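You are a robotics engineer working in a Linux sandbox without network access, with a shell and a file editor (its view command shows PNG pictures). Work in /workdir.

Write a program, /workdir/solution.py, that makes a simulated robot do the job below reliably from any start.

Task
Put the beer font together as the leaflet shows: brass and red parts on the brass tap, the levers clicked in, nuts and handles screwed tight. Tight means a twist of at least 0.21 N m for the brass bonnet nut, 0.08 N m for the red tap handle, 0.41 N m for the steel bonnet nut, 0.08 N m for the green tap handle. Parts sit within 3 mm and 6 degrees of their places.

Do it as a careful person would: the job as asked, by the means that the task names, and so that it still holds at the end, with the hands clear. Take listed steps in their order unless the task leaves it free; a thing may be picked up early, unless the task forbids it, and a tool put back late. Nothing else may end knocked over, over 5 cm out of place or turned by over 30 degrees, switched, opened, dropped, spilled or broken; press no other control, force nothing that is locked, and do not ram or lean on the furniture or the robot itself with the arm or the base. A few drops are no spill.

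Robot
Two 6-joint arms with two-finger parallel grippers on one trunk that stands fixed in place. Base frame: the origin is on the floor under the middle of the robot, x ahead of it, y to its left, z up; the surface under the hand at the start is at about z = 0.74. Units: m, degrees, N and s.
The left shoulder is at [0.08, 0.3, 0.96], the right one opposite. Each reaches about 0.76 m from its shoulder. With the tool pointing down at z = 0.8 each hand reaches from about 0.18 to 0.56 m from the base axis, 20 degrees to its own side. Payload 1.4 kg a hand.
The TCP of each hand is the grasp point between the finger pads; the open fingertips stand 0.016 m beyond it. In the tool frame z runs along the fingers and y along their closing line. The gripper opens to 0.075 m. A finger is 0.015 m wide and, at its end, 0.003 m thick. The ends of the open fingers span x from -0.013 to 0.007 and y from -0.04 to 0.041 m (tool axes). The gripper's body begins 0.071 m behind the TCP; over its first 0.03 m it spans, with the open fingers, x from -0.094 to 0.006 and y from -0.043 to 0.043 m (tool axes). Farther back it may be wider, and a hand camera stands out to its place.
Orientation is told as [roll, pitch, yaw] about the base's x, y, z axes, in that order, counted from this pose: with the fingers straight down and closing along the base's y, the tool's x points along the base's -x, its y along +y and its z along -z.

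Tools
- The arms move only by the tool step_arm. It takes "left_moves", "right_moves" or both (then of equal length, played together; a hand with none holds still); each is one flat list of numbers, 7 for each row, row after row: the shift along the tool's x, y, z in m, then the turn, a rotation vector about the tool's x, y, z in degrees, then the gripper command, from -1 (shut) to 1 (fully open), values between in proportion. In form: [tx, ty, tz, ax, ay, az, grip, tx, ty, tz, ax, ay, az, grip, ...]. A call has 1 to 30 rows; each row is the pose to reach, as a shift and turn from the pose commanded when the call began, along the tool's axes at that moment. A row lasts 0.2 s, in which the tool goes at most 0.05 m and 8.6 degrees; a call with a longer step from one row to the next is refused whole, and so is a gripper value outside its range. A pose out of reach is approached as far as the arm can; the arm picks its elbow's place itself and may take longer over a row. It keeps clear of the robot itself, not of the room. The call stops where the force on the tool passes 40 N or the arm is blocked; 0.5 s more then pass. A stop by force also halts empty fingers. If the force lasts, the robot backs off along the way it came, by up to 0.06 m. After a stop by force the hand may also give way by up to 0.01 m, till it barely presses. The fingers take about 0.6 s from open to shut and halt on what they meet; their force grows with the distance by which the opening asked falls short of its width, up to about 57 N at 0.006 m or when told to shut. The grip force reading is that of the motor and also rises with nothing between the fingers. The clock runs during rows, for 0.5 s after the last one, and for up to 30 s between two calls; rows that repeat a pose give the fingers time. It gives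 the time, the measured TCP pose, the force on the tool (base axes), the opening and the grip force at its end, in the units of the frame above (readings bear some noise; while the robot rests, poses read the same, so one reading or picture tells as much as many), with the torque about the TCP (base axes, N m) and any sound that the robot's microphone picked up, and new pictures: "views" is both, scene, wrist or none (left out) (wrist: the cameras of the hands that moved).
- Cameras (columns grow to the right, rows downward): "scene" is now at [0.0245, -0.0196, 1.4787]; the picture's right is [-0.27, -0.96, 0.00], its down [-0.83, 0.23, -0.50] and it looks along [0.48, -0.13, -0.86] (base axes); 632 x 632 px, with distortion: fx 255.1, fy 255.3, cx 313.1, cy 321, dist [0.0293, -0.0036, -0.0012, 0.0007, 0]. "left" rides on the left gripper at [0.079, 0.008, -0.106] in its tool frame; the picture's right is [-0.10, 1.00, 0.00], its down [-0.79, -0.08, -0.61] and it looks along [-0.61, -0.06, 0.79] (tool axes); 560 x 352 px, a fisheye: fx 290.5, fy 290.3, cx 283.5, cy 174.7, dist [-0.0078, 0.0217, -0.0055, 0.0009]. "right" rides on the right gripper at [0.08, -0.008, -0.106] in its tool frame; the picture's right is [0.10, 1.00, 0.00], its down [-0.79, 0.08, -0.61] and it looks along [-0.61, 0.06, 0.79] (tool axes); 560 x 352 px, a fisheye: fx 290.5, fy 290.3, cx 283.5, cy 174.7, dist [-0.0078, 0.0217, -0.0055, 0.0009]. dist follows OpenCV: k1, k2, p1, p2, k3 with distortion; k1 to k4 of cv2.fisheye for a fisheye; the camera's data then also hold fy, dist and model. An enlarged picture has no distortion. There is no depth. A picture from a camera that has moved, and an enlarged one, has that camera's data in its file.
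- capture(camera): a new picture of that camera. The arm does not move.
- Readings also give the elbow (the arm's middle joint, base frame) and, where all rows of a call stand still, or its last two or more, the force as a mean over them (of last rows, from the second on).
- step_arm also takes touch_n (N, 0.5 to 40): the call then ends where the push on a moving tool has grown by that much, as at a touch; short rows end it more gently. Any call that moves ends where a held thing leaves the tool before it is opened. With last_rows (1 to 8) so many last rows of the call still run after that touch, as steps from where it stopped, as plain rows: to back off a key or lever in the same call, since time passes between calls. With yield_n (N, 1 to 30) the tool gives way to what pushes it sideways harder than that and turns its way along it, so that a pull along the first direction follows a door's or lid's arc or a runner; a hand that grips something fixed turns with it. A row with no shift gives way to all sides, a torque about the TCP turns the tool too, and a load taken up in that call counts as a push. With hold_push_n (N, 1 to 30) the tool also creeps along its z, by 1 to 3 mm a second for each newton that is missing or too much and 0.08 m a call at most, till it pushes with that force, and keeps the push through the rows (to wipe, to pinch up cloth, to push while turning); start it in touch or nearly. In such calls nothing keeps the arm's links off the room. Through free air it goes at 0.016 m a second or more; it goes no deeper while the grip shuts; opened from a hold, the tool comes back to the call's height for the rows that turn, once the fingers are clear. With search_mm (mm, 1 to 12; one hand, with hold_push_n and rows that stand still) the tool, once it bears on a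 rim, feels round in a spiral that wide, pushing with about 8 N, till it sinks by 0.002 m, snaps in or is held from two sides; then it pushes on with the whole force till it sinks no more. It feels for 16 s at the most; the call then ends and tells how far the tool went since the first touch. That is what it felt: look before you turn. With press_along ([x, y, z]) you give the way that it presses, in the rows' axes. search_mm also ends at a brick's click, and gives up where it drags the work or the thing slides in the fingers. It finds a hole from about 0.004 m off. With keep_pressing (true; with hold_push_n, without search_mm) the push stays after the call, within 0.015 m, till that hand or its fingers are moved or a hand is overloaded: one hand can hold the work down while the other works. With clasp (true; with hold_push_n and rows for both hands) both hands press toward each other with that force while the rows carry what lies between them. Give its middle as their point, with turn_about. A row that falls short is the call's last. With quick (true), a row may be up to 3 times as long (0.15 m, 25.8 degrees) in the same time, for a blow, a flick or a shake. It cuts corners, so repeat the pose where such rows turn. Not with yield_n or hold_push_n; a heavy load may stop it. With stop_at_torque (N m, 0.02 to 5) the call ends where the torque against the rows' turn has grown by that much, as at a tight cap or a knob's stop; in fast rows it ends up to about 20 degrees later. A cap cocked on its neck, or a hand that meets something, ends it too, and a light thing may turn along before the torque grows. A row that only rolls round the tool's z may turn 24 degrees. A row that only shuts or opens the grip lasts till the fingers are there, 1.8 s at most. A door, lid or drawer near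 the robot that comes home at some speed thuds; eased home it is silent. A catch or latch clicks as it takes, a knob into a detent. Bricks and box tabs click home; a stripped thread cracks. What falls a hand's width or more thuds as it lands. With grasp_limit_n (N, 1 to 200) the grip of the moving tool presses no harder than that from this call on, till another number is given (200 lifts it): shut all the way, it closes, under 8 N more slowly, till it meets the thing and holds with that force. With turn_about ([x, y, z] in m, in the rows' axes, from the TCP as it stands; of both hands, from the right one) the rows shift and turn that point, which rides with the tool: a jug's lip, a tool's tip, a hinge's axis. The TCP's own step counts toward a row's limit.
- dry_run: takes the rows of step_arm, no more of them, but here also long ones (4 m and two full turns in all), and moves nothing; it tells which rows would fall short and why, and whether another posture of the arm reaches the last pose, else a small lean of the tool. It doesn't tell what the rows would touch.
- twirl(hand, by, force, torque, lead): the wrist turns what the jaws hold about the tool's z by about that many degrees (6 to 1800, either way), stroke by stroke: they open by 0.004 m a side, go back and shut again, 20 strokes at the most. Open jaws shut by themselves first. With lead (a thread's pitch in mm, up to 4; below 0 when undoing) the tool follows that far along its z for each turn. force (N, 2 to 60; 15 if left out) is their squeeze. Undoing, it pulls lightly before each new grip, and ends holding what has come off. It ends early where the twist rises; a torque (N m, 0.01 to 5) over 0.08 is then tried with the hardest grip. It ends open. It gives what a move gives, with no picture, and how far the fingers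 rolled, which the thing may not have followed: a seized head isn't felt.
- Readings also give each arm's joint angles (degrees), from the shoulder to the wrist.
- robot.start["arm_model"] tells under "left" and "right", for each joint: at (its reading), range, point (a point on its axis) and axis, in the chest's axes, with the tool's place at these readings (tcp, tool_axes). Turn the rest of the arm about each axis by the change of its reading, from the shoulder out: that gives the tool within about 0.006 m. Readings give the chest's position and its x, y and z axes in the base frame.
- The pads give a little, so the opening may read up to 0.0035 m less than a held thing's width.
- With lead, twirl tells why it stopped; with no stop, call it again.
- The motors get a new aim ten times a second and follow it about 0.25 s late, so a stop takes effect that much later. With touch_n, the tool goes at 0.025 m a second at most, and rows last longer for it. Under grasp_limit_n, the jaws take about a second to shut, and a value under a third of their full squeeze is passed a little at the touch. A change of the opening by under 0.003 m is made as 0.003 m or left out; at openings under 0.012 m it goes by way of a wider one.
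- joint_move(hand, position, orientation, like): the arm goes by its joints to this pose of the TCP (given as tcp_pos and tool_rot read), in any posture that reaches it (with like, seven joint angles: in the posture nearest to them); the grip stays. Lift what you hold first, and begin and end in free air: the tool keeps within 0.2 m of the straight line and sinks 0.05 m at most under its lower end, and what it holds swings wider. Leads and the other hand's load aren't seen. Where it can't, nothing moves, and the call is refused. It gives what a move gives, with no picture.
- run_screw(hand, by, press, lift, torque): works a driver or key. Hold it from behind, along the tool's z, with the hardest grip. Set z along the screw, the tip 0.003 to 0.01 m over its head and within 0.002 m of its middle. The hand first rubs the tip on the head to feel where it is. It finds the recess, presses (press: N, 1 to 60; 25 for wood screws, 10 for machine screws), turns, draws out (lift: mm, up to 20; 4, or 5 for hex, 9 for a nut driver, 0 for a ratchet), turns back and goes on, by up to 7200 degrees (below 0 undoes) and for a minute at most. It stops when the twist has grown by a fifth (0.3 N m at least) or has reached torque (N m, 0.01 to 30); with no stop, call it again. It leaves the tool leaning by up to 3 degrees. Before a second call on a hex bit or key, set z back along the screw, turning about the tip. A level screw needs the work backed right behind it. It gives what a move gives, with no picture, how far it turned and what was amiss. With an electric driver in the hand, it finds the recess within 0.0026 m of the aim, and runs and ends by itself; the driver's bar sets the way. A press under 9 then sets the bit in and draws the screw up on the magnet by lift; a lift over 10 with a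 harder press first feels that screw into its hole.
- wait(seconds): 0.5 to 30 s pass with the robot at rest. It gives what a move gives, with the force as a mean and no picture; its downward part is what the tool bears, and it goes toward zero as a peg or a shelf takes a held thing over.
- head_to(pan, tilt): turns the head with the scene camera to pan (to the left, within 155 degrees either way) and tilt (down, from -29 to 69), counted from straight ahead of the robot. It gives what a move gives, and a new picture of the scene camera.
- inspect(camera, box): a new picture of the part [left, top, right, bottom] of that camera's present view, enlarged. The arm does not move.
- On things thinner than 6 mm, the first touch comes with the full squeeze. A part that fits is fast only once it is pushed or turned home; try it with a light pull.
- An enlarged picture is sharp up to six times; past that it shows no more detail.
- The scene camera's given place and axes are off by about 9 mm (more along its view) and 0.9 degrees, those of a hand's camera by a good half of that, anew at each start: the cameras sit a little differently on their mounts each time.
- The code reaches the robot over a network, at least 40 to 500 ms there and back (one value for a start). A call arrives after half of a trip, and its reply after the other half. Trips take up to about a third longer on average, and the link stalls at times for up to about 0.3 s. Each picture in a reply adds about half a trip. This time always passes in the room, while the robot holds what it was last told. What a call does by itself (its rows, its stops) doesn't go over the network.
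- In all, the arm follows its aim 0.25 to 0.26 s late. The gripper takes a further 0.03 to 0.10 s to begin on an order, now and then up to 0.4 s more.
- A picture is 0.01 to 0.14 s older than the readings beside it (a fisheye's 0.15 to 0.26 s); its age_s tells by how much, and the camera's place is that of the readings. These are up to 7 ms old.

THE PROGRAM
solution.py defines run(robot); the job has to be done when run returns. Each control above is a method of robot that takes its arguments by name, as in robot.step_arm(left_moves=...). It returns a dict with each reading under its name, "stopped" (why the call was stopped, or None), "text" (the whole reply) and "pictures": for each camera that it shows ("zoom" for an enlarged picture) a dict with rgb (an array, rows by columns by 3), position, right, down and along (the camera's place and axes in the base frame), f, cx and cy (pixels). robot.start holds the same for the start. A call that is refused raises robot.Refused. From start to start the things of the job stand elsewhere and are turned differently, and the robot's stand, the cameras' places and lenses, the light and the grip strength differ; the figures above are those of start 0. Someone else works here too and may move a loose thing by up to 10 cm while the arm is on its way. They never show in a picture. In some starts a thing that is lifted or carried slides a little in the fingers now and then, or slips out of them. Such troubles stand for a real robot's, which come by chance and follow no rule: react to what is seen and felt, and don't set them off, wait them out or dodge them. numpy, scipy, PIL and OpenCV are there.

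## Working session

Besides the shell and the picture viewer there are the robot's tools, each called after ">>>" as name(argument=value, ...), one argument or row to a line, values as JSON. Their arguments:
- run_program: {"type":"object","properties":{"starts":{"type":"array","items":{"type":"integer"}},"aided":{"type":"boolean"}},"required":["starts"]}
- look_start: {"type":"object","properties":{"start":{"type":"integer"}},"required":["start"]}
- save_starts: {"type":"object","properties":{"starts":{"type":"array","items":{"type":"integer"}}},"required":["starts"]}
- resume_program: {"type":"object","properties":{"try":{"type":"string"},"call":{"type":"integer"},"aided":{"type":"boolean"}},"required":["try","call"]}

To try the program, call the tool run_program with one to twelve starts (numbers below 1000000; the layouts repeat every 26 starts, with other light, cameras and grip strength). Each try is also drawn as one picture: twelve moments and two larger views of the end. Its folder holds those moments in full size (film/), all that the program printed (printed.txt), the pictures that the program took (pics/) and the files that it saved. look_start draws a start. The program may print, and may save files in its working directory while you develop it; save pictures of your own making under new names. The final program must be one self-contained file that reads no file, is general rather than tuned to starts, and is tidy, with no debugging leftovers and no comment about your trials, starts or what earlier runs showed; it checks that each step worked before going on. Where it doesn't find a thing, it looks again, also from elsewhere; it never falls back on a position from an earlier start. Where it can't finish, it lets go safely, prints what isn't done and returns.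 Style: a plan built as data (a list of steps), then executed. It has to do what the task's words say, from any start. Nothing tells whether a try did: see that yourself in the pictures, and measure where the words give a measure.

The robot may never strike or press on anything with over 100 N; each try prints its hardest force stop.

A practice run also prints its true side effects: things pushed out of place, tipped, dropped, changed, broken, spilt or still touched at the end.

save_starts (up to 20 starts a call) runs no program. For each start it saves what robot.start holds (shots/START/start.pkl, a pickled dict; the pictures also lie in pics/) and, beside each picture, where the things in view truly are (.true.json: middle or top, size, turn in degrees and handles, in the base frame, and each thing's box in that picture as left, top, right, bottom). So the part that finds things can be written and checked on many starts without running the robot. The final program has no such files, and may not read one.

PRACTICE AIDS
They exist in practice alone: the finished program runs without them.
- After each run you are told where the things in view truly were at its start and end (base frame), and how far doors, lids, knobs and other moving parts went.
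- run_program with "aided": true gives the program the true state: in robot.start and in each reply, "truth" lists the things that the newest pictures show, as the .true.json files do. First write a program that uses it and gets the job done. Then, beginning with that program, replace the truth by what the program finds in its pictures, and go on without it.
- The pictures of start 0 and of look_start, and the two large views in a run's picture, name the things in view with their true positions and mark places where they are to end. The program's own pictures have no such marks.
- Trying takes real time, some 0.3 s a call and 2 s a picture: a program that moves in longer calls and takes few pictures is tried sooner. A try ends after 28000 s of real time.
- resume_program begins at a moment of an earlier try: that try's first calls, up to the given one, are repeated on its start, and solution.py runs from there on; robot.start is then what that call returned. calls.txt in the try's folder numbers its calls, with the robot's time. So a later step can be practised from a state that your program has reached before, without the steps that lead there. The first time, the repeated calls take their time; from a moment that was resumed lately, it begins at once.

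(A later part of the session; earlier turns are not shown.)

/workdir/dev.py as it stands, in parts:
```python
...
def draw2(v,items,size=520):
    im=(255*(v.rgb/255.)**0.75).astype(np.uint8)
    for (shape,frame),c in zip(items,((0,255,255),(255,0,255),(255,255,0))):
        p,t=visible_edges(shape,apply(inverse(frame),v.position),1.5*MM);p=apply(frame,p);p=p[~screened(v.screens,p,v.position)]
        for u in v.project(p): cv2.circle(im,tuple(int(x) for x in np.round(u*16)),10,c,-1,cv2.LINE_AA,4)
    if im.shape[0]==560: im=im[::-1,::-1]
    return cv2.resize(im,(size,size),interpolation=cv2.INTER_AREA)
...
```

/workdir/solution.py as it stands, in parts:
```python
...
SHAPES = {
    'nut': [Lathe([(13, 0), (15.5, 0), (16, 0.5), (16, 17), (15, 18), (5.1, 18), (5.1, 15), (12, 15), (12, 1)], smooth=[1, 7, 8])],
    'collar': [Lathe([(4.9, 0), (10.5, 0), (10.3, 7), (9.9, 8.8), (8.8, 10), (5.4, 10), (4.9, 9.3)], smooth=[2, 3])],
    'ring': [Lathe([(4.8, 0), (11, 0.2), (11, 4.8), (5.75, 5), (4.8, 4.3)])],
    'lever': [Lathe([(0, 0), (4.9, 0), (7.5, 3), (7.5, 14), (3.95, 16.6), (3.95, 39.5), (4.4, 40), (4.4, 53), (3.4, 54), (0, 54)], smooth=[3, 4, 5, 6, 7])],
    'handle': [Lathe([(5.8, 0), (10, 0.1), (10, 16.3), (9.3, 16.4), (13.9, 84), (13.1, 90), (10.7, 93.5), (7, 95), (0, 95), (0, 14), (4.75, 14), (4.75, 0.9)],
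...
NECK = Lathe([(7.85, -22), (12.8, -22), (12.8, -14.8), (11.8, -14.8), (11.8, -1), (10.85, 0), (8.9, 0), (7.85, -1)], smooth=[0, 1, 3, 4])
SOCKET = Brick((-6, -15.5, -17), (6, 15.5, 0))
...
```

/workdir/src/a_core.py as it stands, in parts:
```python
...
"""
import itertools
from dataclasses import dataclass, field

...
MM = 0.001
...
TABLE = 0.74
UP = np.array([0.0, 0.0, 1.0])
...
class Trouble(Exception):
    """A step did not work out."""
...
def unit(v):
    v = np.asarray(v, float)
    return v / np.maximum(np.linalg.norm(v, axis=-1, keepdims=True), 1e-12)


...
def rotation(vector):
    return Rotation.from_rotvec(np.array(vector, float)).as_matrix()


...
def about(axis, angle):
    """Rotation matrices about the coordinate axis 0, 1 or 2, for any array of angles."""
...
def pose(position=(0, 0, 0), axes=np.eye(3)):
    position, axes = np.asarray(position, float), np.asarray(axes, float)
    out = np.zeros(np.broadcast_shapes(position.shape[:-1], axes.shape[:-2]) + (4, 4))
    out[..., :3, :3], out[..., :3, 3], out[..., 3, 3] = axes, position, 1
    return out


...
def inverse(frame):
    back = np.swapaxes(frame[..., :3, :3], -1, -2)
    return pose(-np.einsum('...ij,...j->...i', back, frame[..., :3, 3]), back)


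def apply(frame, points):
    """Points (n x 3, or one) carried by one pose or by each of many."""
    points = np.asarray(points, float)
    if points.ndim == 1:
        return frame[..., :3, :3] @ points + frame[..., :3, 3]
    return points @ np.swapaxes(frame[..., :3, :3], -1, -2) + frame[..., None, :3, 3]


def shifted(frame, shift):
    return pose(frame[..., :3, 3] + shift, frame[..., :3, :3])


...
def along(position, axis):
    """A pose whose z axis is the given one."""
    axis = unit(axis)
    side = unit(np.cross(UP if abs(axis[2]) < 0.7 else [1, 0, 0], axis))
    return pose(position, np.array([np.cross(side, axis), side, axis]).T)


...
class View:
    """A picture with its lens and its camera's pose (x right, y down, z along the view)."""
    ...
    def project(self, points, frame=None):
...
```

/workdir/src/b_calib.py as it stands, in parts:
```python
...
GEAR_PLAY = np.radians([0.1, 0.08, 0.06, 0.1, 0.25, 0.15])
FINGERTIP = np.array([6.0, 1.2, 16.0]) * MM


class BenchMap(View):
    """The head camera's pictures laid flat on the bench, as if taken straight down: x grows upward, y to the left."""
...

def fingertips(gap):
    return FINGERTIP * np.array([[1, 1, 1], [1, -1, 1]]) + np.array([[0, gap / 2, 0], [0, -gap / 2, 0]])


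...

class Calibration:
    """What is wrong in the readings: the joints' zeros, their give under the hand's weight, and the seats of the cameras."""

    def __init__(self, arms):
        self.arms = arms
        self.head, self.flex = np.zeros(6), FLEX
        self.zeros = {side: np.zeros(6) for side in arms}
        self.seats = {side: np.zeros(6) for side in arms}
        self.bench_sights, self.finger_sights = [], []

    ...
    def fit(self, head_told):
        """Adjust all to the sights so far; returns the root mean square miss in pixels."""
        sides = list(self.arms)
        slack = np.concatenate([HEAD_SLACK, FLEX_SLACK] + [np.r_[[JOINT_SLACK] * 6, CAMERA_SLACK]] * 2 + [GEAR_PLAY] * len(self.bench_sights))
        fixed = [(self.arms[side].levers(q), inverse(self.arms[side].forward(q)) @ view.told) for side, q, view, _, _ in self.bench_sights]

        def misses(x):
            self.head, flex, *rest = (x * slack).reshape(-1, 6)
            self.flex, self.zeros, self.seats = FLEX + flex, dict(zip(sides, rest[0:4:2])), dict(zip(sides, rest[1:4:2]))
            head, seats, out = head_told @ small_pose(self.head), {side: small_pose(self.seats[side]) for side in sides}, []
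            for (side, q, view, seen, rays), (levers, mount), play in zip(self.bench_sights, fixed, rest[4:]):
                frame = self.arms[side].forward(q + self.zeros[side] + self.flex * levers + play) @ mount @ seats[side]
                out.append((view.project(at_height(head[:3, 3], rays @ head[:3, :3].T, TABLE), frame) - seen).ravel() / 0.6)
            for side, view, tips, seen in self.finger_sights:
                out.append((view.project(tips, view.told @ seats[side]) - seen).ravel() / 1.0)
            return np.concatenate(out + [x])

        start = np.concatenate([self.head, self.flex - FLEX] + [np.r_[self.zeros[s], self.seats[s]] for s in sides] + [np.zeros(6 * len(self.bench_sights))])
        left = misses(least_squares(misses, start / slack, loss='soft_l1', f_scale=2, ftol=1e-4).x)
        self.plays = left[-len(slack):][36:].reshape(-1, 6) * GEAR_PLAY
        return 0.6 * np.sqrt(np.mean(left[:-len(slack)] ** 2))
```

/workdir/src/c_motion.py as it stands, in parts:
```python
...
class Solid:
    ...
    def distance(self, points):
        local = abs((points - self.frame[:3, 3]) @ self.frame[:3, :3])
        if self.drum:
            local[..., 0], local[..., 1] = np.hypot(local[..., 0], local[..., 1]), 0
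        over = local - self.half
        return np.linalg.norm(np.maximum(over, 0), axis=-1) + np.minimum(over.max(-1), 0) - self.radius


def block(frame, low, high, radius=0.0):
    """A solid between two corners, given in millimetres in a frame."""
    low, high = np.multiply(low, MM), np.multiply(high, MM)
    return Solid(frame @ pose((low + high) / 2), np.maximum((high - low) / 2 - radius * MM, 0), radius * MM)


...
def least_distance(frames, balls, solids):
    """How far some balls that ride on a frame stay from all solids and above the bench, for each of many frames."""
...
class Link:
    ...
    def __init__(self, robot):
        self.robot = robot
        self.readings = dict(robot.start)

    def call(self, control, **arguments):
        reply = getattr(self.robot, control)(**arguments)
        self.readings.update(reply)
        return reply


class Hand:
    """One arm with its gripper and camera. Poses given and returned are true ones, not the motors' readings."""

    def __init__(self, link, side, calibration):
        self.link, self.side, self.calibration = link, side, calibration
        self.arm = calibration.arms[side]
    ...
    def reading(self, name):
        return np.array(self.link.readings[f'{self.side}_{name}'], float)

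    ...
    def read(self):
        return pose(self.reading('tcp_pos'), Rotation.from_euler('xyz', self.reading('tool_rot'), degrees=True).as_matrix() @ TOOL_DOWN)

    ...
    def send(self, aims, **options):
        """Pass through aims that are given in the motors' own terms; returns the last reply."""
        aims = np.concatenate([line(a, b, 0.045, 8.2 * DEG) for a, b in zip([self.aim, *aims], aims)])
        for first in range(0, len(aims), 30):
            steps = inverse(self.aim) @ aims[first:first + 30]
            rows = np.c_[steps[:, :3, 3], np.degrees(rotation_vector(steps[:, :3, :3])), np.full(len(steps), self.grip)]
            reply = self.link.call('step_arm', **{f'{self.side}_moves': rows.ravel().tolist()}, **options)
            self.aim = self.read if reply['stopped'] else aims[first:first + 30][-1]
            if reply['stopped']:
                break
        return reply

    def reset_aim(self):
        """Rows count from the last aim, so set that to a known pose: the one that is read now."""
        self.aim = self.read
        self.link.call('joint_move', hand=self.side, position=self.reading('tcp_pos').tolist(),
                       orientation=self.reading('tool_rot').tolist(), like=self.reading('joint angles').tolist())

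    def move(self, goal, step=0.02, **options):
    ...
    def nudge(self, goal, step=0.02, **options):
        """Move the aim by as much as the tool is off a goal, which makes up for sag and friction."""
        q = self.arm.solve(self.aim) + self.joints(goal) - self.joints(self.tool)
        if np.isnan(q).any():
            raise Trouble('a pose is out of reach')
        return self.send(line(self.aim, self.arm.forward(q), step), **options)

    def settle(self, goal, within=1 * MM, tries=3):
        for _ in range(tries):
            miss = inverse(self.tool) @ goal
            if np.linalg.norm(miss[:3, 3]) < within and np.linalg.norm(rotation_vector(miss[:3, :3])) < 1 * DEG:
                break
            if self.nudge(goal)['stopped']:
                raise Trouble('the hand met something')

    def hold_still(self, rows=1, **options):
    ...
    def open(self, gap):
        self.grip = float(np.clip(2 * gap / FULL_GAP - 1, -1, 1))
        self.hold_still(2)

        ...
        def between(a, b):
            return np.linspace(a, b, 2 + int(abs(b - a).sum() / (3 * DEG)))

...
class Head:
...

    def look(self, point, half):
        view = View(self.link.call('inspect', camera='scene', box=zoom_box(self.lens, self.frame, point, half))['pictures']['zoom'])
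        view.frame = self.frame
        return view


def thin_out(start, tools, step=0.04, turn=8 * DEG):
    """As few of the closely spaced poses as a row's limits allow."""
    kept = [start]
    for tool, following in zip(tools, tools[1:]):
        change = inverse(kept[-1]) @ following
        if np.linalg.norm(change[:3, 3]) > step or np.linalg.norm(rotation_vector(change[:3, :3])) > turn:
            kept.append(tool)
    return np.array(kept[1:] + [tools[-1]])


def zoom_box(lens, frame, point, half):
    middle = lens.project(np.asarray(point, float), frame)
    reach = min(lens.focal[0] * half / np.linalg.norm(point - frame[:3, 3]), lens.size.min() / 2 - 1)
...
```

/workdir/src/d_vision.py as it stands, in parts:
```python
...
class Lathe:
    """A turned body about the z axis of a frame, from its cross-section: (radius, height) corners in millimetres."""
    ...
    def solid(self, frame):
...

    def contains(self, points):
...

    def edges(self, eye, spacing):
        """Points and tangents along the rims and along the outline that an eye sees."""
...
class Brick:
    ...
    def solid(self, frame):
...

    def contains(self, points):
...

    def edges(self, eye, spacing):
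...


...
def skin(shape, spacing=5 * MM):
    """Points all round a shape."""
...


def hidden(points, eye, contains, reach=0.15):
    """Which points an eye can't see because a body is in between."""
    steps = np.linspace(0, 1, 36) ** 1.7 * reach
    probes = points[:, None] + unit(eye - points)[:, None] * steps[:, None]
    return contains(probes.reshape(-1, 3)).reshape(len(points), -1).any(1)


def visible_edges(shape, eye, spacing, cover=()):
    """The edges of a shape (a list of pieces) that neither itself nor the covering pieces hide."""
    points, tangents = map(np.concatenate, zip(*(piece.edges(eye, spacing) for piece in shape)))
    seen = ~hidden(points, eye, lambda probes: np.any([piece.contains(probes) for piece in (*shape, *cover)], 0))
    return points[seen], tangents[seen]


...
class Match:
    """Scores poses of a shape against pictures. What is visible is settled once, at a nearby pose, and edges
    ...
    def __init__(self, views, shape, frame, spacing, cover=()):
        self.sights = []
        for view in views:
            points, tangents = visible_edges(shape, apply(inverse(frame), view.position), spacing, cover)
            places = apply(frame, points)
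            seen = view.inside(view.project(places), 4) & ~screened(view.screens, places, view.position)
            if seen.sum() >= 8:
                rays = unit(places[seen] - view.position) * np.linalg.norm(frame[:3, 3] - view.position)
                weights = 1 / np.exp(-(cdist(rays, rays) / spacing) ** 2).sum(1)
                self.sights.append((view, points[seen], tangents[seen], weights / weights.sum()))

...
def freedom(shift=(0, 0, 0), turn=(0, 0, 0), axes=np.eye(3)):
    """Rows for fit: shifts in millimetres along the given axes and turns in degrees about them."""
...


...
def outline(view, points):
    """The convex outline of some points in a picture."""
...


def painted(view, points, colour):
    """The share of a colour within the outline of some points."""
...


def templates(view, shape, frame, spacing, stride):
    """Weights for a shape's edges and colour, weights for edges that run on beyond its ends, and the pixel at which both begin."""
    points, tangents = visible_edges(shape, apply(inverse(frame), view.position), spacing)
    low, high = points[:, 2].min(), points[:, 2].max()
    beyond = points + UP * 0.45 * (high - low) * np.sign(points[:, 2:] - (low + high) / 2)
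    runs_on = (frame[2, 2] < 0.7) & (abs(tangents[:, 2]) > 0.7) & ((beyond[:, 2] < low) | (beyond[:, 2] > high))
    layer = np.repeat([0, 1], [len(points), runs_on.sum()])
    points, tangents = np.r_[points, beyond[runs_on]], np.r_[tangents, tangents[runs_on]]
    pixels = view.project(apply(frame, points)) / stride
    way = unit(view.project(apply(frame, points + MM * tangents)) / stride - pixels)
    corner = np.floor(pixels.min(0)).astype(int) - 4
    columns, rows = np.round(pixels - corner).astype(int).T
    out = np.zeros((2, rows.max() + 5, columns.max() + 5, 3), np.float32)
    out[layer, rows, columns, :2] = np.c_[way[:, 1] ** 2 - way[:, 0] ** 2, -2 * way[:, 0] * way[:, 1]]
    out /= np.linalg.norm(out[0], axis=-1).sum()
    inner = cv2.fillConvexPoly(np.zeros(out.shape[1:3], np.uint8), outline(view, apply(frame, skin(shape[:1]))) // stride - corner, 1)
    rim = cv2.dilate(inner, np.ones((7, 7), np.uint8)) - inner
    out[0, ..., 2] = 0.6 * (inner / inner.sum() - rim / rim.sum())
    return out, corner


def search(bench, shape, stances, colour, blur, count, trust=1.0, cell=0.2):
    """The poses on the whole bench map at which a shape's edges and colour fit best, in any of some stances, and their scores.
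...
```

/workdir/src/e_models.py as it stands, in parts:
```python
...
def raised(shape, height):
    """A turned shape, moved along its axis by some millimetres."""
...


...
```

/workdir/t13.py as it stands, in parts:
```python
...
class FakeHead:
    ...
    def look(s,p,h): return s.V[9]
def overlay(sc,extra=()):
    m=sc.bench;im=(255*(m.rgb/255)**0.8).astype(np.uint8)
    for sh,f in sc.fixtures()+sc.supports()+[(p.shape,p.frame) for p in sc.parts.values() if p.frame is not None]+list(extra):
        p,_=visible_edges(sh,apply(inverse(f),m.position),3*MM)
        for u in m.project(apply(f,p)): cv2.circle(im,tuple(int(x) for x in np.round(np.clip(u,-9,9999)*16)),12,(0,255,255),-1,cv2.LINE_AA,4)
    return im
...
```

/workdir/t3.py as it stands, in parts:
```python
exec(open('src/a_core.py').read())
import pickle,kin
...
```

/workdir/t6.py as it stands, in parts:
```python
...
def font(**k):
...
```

```bash
cd /workdir; cp -r src src_bak4; python - <<'E'
import re
def sub(f,a,b,n=1):
    s=open(f).read();assert a in s,(f,a[:60]);open(f,'w').write(s.replace(a,b) if n==0 else s.replace(a,b,n))
f='src/b_calib.py';s=open(f).read()
s=s.replace("FINGERTIP = np.array([6.0, 1.2, 16.0]) * MM\n","")
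s=s[:s.index('def fingertips(gap)')]+s[s.index('class Calibration'):]
s=s.replace("self.bench_sights, self.finger_sights = [], []","self.sights = []").replace('bench_sights','sights')
s=s.replace("""            for side, view, tips, seen in self.finger_sights:
                out.append((view.project(tips, view.told @ seats[side]) - seen).ravel() / 1.0)
""","").replace("        self.plays = left[-len(slack):][36:].reshape(-1, 6) * GEAR_PLAY\n","")
open(f,'w').write(s)
f='src/d_vision.py'
sub(f,'''def hidden(points, eye, contains, reach=0.15):
    """Which points an eye can't see because a body is in between."""
    steps = np.linspace(0, 1, 36) ** 1.7 * reach
    probes = points[:, None] + unit(eye - points)[:, None] * steps[:, None]
    return contains(probes.reshape(-1, 3)).reshape(len(points), -1).any(1)


def visible_edges(shape, eye, spacing, cover=()):
    """The edges of a shape (a list of pieces) that neither itself nor the covering pieces hide."""
    points, tangents = map(np.concatenate, zip(*(piece.edges(eye, spacing) for piece in shape)))
    seen = ~hidden(points, eye, lambda probes: np.any([piece.contains(probes) for piece in (*shape, *cover)], 0))
    return points[seen], tangents[seen]
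''','''def hidden(points, eye, things, reach=0.15):
    """Which points an eye can't see because one of some things, each a shape and its pose, is in between."""
    steps = np.linspace(0, 1, 36) ** 1.7 * reach
    probes = (points[:, None] + unit(eye - points)[:, None] * steps[:, None]).reshape(-1, 3)
    inside = np.zeros(len(probes), bool)
    for shape, frame in things:
        local = apply(inverse(frame), probes)
        for piece in shape:
            inside |= piece.contains(local)
    return inside.reshape(len(points), len(steps)).any(1)


def visible_edges(shape, frame, eye, spacing, cover=()):
    """The edges of a shape (a list of pieces), in its own frame, that neither itself nor the covering things hide."""
    points, tangents = map(np.concatenate, zip(*(piece.edges(apply(inverse(frame), eye), spacing) for piece in shape)))
    seen = ~hidden(apply(frame, points), eye, [(shape, frame), *cover])
    return points[seen], tangents[seen]
''')
sub(f,"visible_edges(shape, apply(inverse(frame), view.position), spacing, cover)","visible_edges(shape, frame, view.position, spacing, cover)")
sub(f,"visible_edges(shape, apply(inverse(frame), view.position), spacing)","visible_edges(shape, frame, view.position, spacing)")
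f='src/c_motion.py'
sub(f,"""        self.readings = dict(robot.start)

""","""        self.readings, self.sounds = dict(robot.start), []

""")
sub(f,"""        self.readings.update(reply)
        return reply
""","""        self.readings.update(reply)
        if reply.get('heard'):
            self.sounds.append(str(reply['heard']))
        return reply

    def pause(self):
        \"\"\"Let the arms come to rest, so that the next picture shows them where they are read.\"\"\"
        self.call('wait', seconds=0.5)
""")
sub(f,'''            self.aim = self.read if reply['stopped'] else aims[first:first + 30][-1]
            if reply['stopped']:
                break
        return reply
''','''            self.aim = aims[first:first + 30][-1]
            if reply['stopped'] or 'out of reach' in reply['text']:
                self.reset_aim()
                return reply['stopped'] or 'out of reach'
        return None
''')
sub(f,'"""Pass through aims that are given in the motors\' own terms; returns the last reply."""','"""Pass through aims that are given in the motors\' own terms; returns why the arm stopped short, or None."""')
sub(f,'''        self.link.call('joint_move', hand=self.side, position=self.reading('tcp_pos').tolist(),
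                       orientation=self.reading('tool_rot').tolist(), like=self.reading('joint angles').tolist())
''','''        with contextlib.suppress(self.link.robot.Refused):
            self.link.call('joint_move', hand=self.side, position=self.reading('tcp_pos').tolist(),
                           orientation=self.reading('tool_rot').tolist(), like=self.reading('joint angles').tolist())
''')
sub(f,"""            if self.nudge(goal)['stopped']:
                raise Trouble('the hand met something')
""","""            unhindered(self.nudge(goal))
""")
sub(f,"def thin_out(",'''def unhindered(stop):
    if stop:
        raise Trouble(f'the arm did not get there: {stop}')


def thin_out(''')
sub('src/a_core.py',"import itertools\nfrom dataclasses import dataclass, field","import contextlib\nimport itertools\nfrom dataclasses import dataclass")
s=open('dev.py').read()
s=s.replace("visible_edges(shape,apply(inverse(frame),v.position),","visible_edges(shape,frame,v.position,");open('dev.py','w').write(s)
for f in('off.py','t13.py'):
    s=open(f).read().replace("visible_edges(shape,apply(inverse(frame),v.position),","visible_edges(shape,frame,v.position,").replace("visible_edges(sh,apply(inverse(f),m.position),","visible_edges(sh,f,m.position,");open(f,'w').write(s)
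E
cat > src/f_scene.py <<'E'


# ---------------------------------------------------------------------------------------------- the scene

SKINS = {kind: skin(shape) for kind, shape in SHAPES.items()}
MIDDLES = {kind: UP * points[:, 2].max() / 2 for kind, points in SKINS.items()}


def stances(kind):
    """The ways in which a part may rest on the bench or lean on something, with its middle over the origin."""
    tilts = {'lever': (94, 72, 116), 'handle': (87, 72, 104), 'badge': (-90,)}.get(kind, (0,))
    axes = (about(2, np.radians(np.arange(0, 360, 12) if tilts[0] else [0]))[:, None] @ about(1, np.radians(tilts))).reshape(-1, 3, 3)
    frames = pose(-axes @ MIDDLES[kind], axes)
    return shifted(frames, UP * (TABLE - apply(frames, SKINS[kind])[..., 2:].min(1)))


def standing(yaws, lean=0):
    return pose(UP * TABLE, about(2, np.radians(yaws)) @ about(1, lean))


@dataclass(eq=False)
class Part:
    """One of the twelve parts. Its frame is None while its place isn't known or it is in a hand."""
    kind: str
    tap: str
    frame: np.ndarray = None
    fitted: bool = False

    @property
    def colour(self):
        if self.kind in ('badge', 'handle'):
            return {'brass': 'red', 'steel': 'green'}[self.tap]
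        return 'white' if self.kind == 'ring' else self.tap

    @property
    def shape(self):
        return SHAPES[self.kind]

    @property
    def middle(self):
        return apply(self.frame, MIDDLES[self.kind])

    def __str__(self):
        return f"{self.tap} tap's ring" if self.kind == 'ring' else f'{self.colour} {self.kind}'


def rested(kind, frame, eye, supports):
    """A pose that looks the same from the eye but rests on the bench or on the supports, or None."""
    marks = np.array([0 * UP, 2 * MIDDLES[kind]])
    places = apply(frame, marks)
    rays = unit(eye - places)
    lifts = np.arange(-36, 45) * MM
    if abs(frame[2, 2]) > 0.9:
        frames, cost = shifted(frame, lifts[:, None] * rays[0]), 0
    else:
        low, high = (places[k] + lift.reshape(-1, 1) * rays[k] for k, lift in enumerate(np.meshgrid(lifts[::2], lifts[::2])))
        axis = unit(high - low)
        axes = rotation(np.cross(frame[:3, 2], axis)) @ frame[:3, :3]
        frames = pose((low + high) / 2 - axis * MIDDLES[kind][2], axes)
        cost = 0.3 * abs(np.linalg.norm(high - low, axis=-1) - marks[1, 2])
    points = np.c_[SKINS[kind], np.zeros(len(SKINS[kind]))]
    free = least_distance(frames, points, supports + [block(pose(UP * TABLE), (0, -900, -50), (900, 900, 0))]) > -1.2 * MM
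    if not free.any():
        return None
    return frames[np.argmin(np.where(free, apply(frames, MIDDLES[kind])[:, 2] + cost, np.inf))]


def distinct(found, apart, point=np.zeros(3)):
    """Scored poses, the best first, without those that lie close to a better one."""
    kept = []
    for item in sorted(found, key=lambda item: -item[1]):
        if all(np.linalg.norm(apply(item[0], point) - apply(other[0], point)) > apart for other in kept):
            kept.append(item)
    return kept


def solids_of(things):
    return [piece.solid(frame) for shape, frame in things for piece in shape]


class Scene:
    """Where the font, the leaflet, the holders and the parts are."""

    def __init__(self):
        self.parts = {(kind, tap): Part(kind, tap) for kind in SHAPES for tap in NECKS}
        self.font = self.leaflet = self.bench = None
        self.holders, self.refuted = [], []

    def mount(self, part):
        """The top of the neck or of the socket that takes a part."""
        neck = self.font @ NECKS[part.tap]
        return neck @ SOCKET_FROM_NECK if part.kind == 'badge' else neck

    def stack(self, part):
        """The shape of that neck or socket with the other parts that are on it by now."""
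        if part.kind == 'badge':
            return SOCKET
        others = [other for other in self.parts.values() if other.fitted and other.tap == part.tap and other.kind not in ('badge', part.kind)]
        return NECK + [piece for other in others for piece in raised(other.shape, (other.frame - self.mount(part))[2, 3] / MM)]

    def area(self, inset=0):
        """The stretch of bench round the font on which the parts lie."""
        return block(self.font, (-235 + inset, -560 + inset, -50), (WALL - inset, 560 - inset, 50))

    def fixtures(self):
        """The shapes and poses of all that stands tall."""
        found = [(TOWER, self.font), (LEAFLET, self.leaflet)]
        for neck in NECKS.values():
            found += [(TAP + NECK, self.font @ neck), (SOCKET, self.font @ neck @ SOCKET_FROM_NECK)]
        return found

    def supports(self):
        """The shapes and poses of the low things that a part may lie on."""
        return [(PLATE, self.font)] + [(HOLDERS[kind], frame) for kind, frame in self.holders]

    def placed(self, without=()):
        """The shapes and poses of the parts."""
        return [(part.shape, part.frame) for part in self.parts.values() if part.frame is not None and part not in without]

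    def things(self, without=()):
        return self.fixtures() + self.supports() + self.placed(without)

    def solids(self, without=()):
        """All that an arm has to keep clear of, with the robot's trunk and what lies beyond the mapped bench."""
        return solids_of(self.things(without)) + [
            block(pose(), (-200, -440, 700), (160, 440, 875)), block(self.font, (WALL, -900, 0), (400, 900, 900)),
            block(self.font, (-400, 600, 0), (200, 900, 100)), block(self.font, (-400, -900, 0), (200, -590, 170))]

    def map_bench(self, head, step=0.8 * MM):
        tiles = [head.look(apply(self.font, [x, y, 0]), 0.16) for x in (-0.11, 0.1) for y in np.linspace(-0.48, 0.48, 5)]
        self.bench = BenchMap(tiles, apply(self.font, [-0.025, 0, 0]), (0.235, 0.58), step)

    def find_font(self, head):
        """Find the font by its base plate and then by its necks, and the leaflet behind it."""
        whole = head.look()
        bench = BenchMap([whole], (0.55, 0), (0.3, 0.45), 2 * MM)
        fits = []
        for guess in search(bench, PLATE, standing([-6, -3, 0, 3, 6]), 'black', 4 * MM, 2)[0]:
            close = head.look(apply(guess, [0.01, 0, 0]), 0.19)
            fits.append(fit([close], PLATE, guess, freedom((4, 4, 0), (0, 0, 2)), blurs=(4 * MM, 2 * MM, 1 * MM), spacing=4 * MM, cover=[(TOWER, guess)]))
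        plate, score = max(fits, key=lambda item: item[1], default=(None, 0))
        if score < 0.3:
            raise Trouble('the font is not in sight')
        necks = [Lathe(NECK[0].corners / MM, neck, NECK[0].smooth) for neck in NECKS.values()]
        self.font, _ = fit([head.look(apply(plate, [0.04, 0, 0.236]), 0.13)], necks, plate, freedom((5, 5, 2), (0, 0, 0.3)), blurs=(3 * MM, 1.2 * MM, 0.5 * MM))
        self.font = shifted(self.font, (TABLE - self.font[2, 3]) * UP * 0)
        places = np.array(list(itertools.product(np.arange(0.03, 0.16, 0.008), np.arange(-0.5, 0.5, 0.008), [0])))
        guesses = shifted(standing([-6, -3, 0, 3, 6], LEAFLET_LEAN)[:, None], plate[:3, 3] * [1, 1, 0] + places).reshape(-1, 4, 4)
        scores = Match([whole], LEAFLET, guesses[len(guesses) // 2], 20 * MM).score(guesses, 6 * MM)
        self.leaflet, _ = fit([whole], LEAFLET, guesses[scores.argmax()], freedom((5, 5, 0), (0, 2, 2)), blurs=(5 * MM, 2 * MM), spacing=12 * MM)

    def trust(self, bench, colour, known=()):
        """Weights that take from a bench map what the things found so far account for."""
        out = np.ones(bench.rgb.shape, np.float32)
        for shape, frame in self.supports():
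            for piece in shape:
                hull = outline(bench, apply(frame, skin([piece])))
                cv2.fillConvexPoly(out, hull, (*[0.6 if piece is PLATE[1] else 1] * 2, colour not in ('steel', 'white')))
            for pixel in bench.project(apply(frame, visible_edges(shape, frame, bench.position, 2 * MM)[0])):
                cv2.circle(out, np.round(pixel).astype(int), 3, (0.25, 0.25, colour not in ('steel', 'white')), -1)
        for shape, frame in self.fixtures() + list(known):
            for piece in shape:
                hull = outline(bench, apply(frame, skin([piece])))
                cv2.polylines(cv2.fillConvexPoly(out, hull, 0), [hull], True, 0, 4)
        return out * (bench.seen * (self.area().distance(bench.points) < 0))[..., None]

    def find_holders(self):
        self.holders = []
        for kind, shape in HOLDERS.items():
            trust = self.trust(self.bench, 'white', self.supports())
            guesses, _ = search(self.bench, shape, standing(range(-60, 61, 6)), 'white', 3 * MM, 4, trust)
            fits = [fit([self.bench], shape, guess, freedom((2, 2, 0), (0, 0, 3)), blurs=(2 * MM, 0.8 * MM), spacing=3 * MM) for guess in guesses]
            self.holders += [(kind, frame) for frame, score in distinct(fits, 0.05)[:2] if score > 0.3]

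    def on_holders(self, part):
        """Scored poses of a ring or a badge where it came: on a holder."""
        found = []
        for frame in (frame @ ON_HOLDER[kind] for kind, frame in self.holders if kind == part.kind):
            if part.kind == 'badge':
                frame, _ = fit([self.bench], part.shape, frame, freedom((1, 1, 0), (0, 2, 2)), blurs=(1.5 * MM, 0.6 * MM))
                found.append((frame, 2 * painted(self.bench, apply(frame, skin(part.shape[:1])), part.colour)))
            elif (frame[1, 3] > self.font[1, 3]) == (part.tap == 'brass'):
                found.append((frame, 1.0))
        return found

    def lying_loose(self, part, bench):
        """Scored poses at which a bench map shows something like the part."""
        shape, middle = part.shape, MIDDLES[part.kind]
        trust = self.trust(bench, part.colour, self.placed([part]) + [(holder[1:], frame) for holder, frame in self.supports()[1:]])
        blur = np.clip(middle[2] / 12, 1 * MM, 2.4 * MM)
        found = []
        for guess, rough in zip(*search(bench, shape, stances(part.kind), part.colour, blur, 5, trust)):
            lying = guess[2, 2] < 0.5
            level = along(guess[:3, 3], guess[:3, 2] * [1, 1, 0])[:3, :3] if lying else np.eye(3)
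            ways = freedom((0, 2, 3), (4, 6, 0), level) if lying else freedom((2, 2, 0))
            frame, score = fit([bench], shape, guess, ways, middle, (blur, 0.6 * MM))
            frame = rested(part.kind, frame, bench.position, solids_of(self.supports()))
            if frame is not None and painted(bench, apply(frame, skin(shape[:1])), part.colour) > 0.22:
                found.append((frame, 0.6 * rough + 0.4 * score))
        return found

    def choose(self, part, found, least):
        """Take the best of some scored poses at which no hand has yet looked for the part in vain."""
        for frame, score in distinct(found, 0.015, MIDDLES[part.kind]):
            misses = [np.linalg.norm(apply(frame, MIDDLES[part.kind]) - place) < 0.012 for other, place in self.refuted if other is part]
            if score * 0.6 ** sum(misses) > least:
                part.frame = frame
                return True
        return False

    def survey(self, head):
        """Find the holders and all parts that aren't on the font yet."""
        loose = [self.parts[kind, tap] for kind in ('badge', 'ring', 'handle', 'nut', 'collar', 'lever') for tap in NECKS]
        loose = [part for part in loose if not part.fitted]
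        for part in loose:
            part.frame = None
        self.map_bench(head)
        self.find_holders()
        for part in loose:
            if not self.choose(part, self.on_holders(part), 0.7):
                self.choose(part, self.lying_loose(part, self.bench), 0.3)
E
python - <<'E'
f='/workdir/src/c_motion.py';s=open(f).read()
a=s.index("    def look(self, point, half):\n        view = View(self.link.call('inspect', camera='scene'")
b=s.index("def unhindered")
s=s[:a]+'''    def look(self, point=None, half=None):
        if point is None:
            view = View(self.link.call('capture', camera='scene')['pictures']['scene'])
        else:
            view = View(self.link.call('inspect', camera='scene', box=zoom_box(self.lens, self.frame, point, half))['pictures']['zoom'])
        view.frame = self.frame
        return view


'''+s[b:]
open(f,'w').write(s)
E
grep -n "self.font = shifted" src/f_scene.py
```

```text
146:        self.font = shifted(self.font, (TABLE - self.font[2, 3]) * UP * 0)
```

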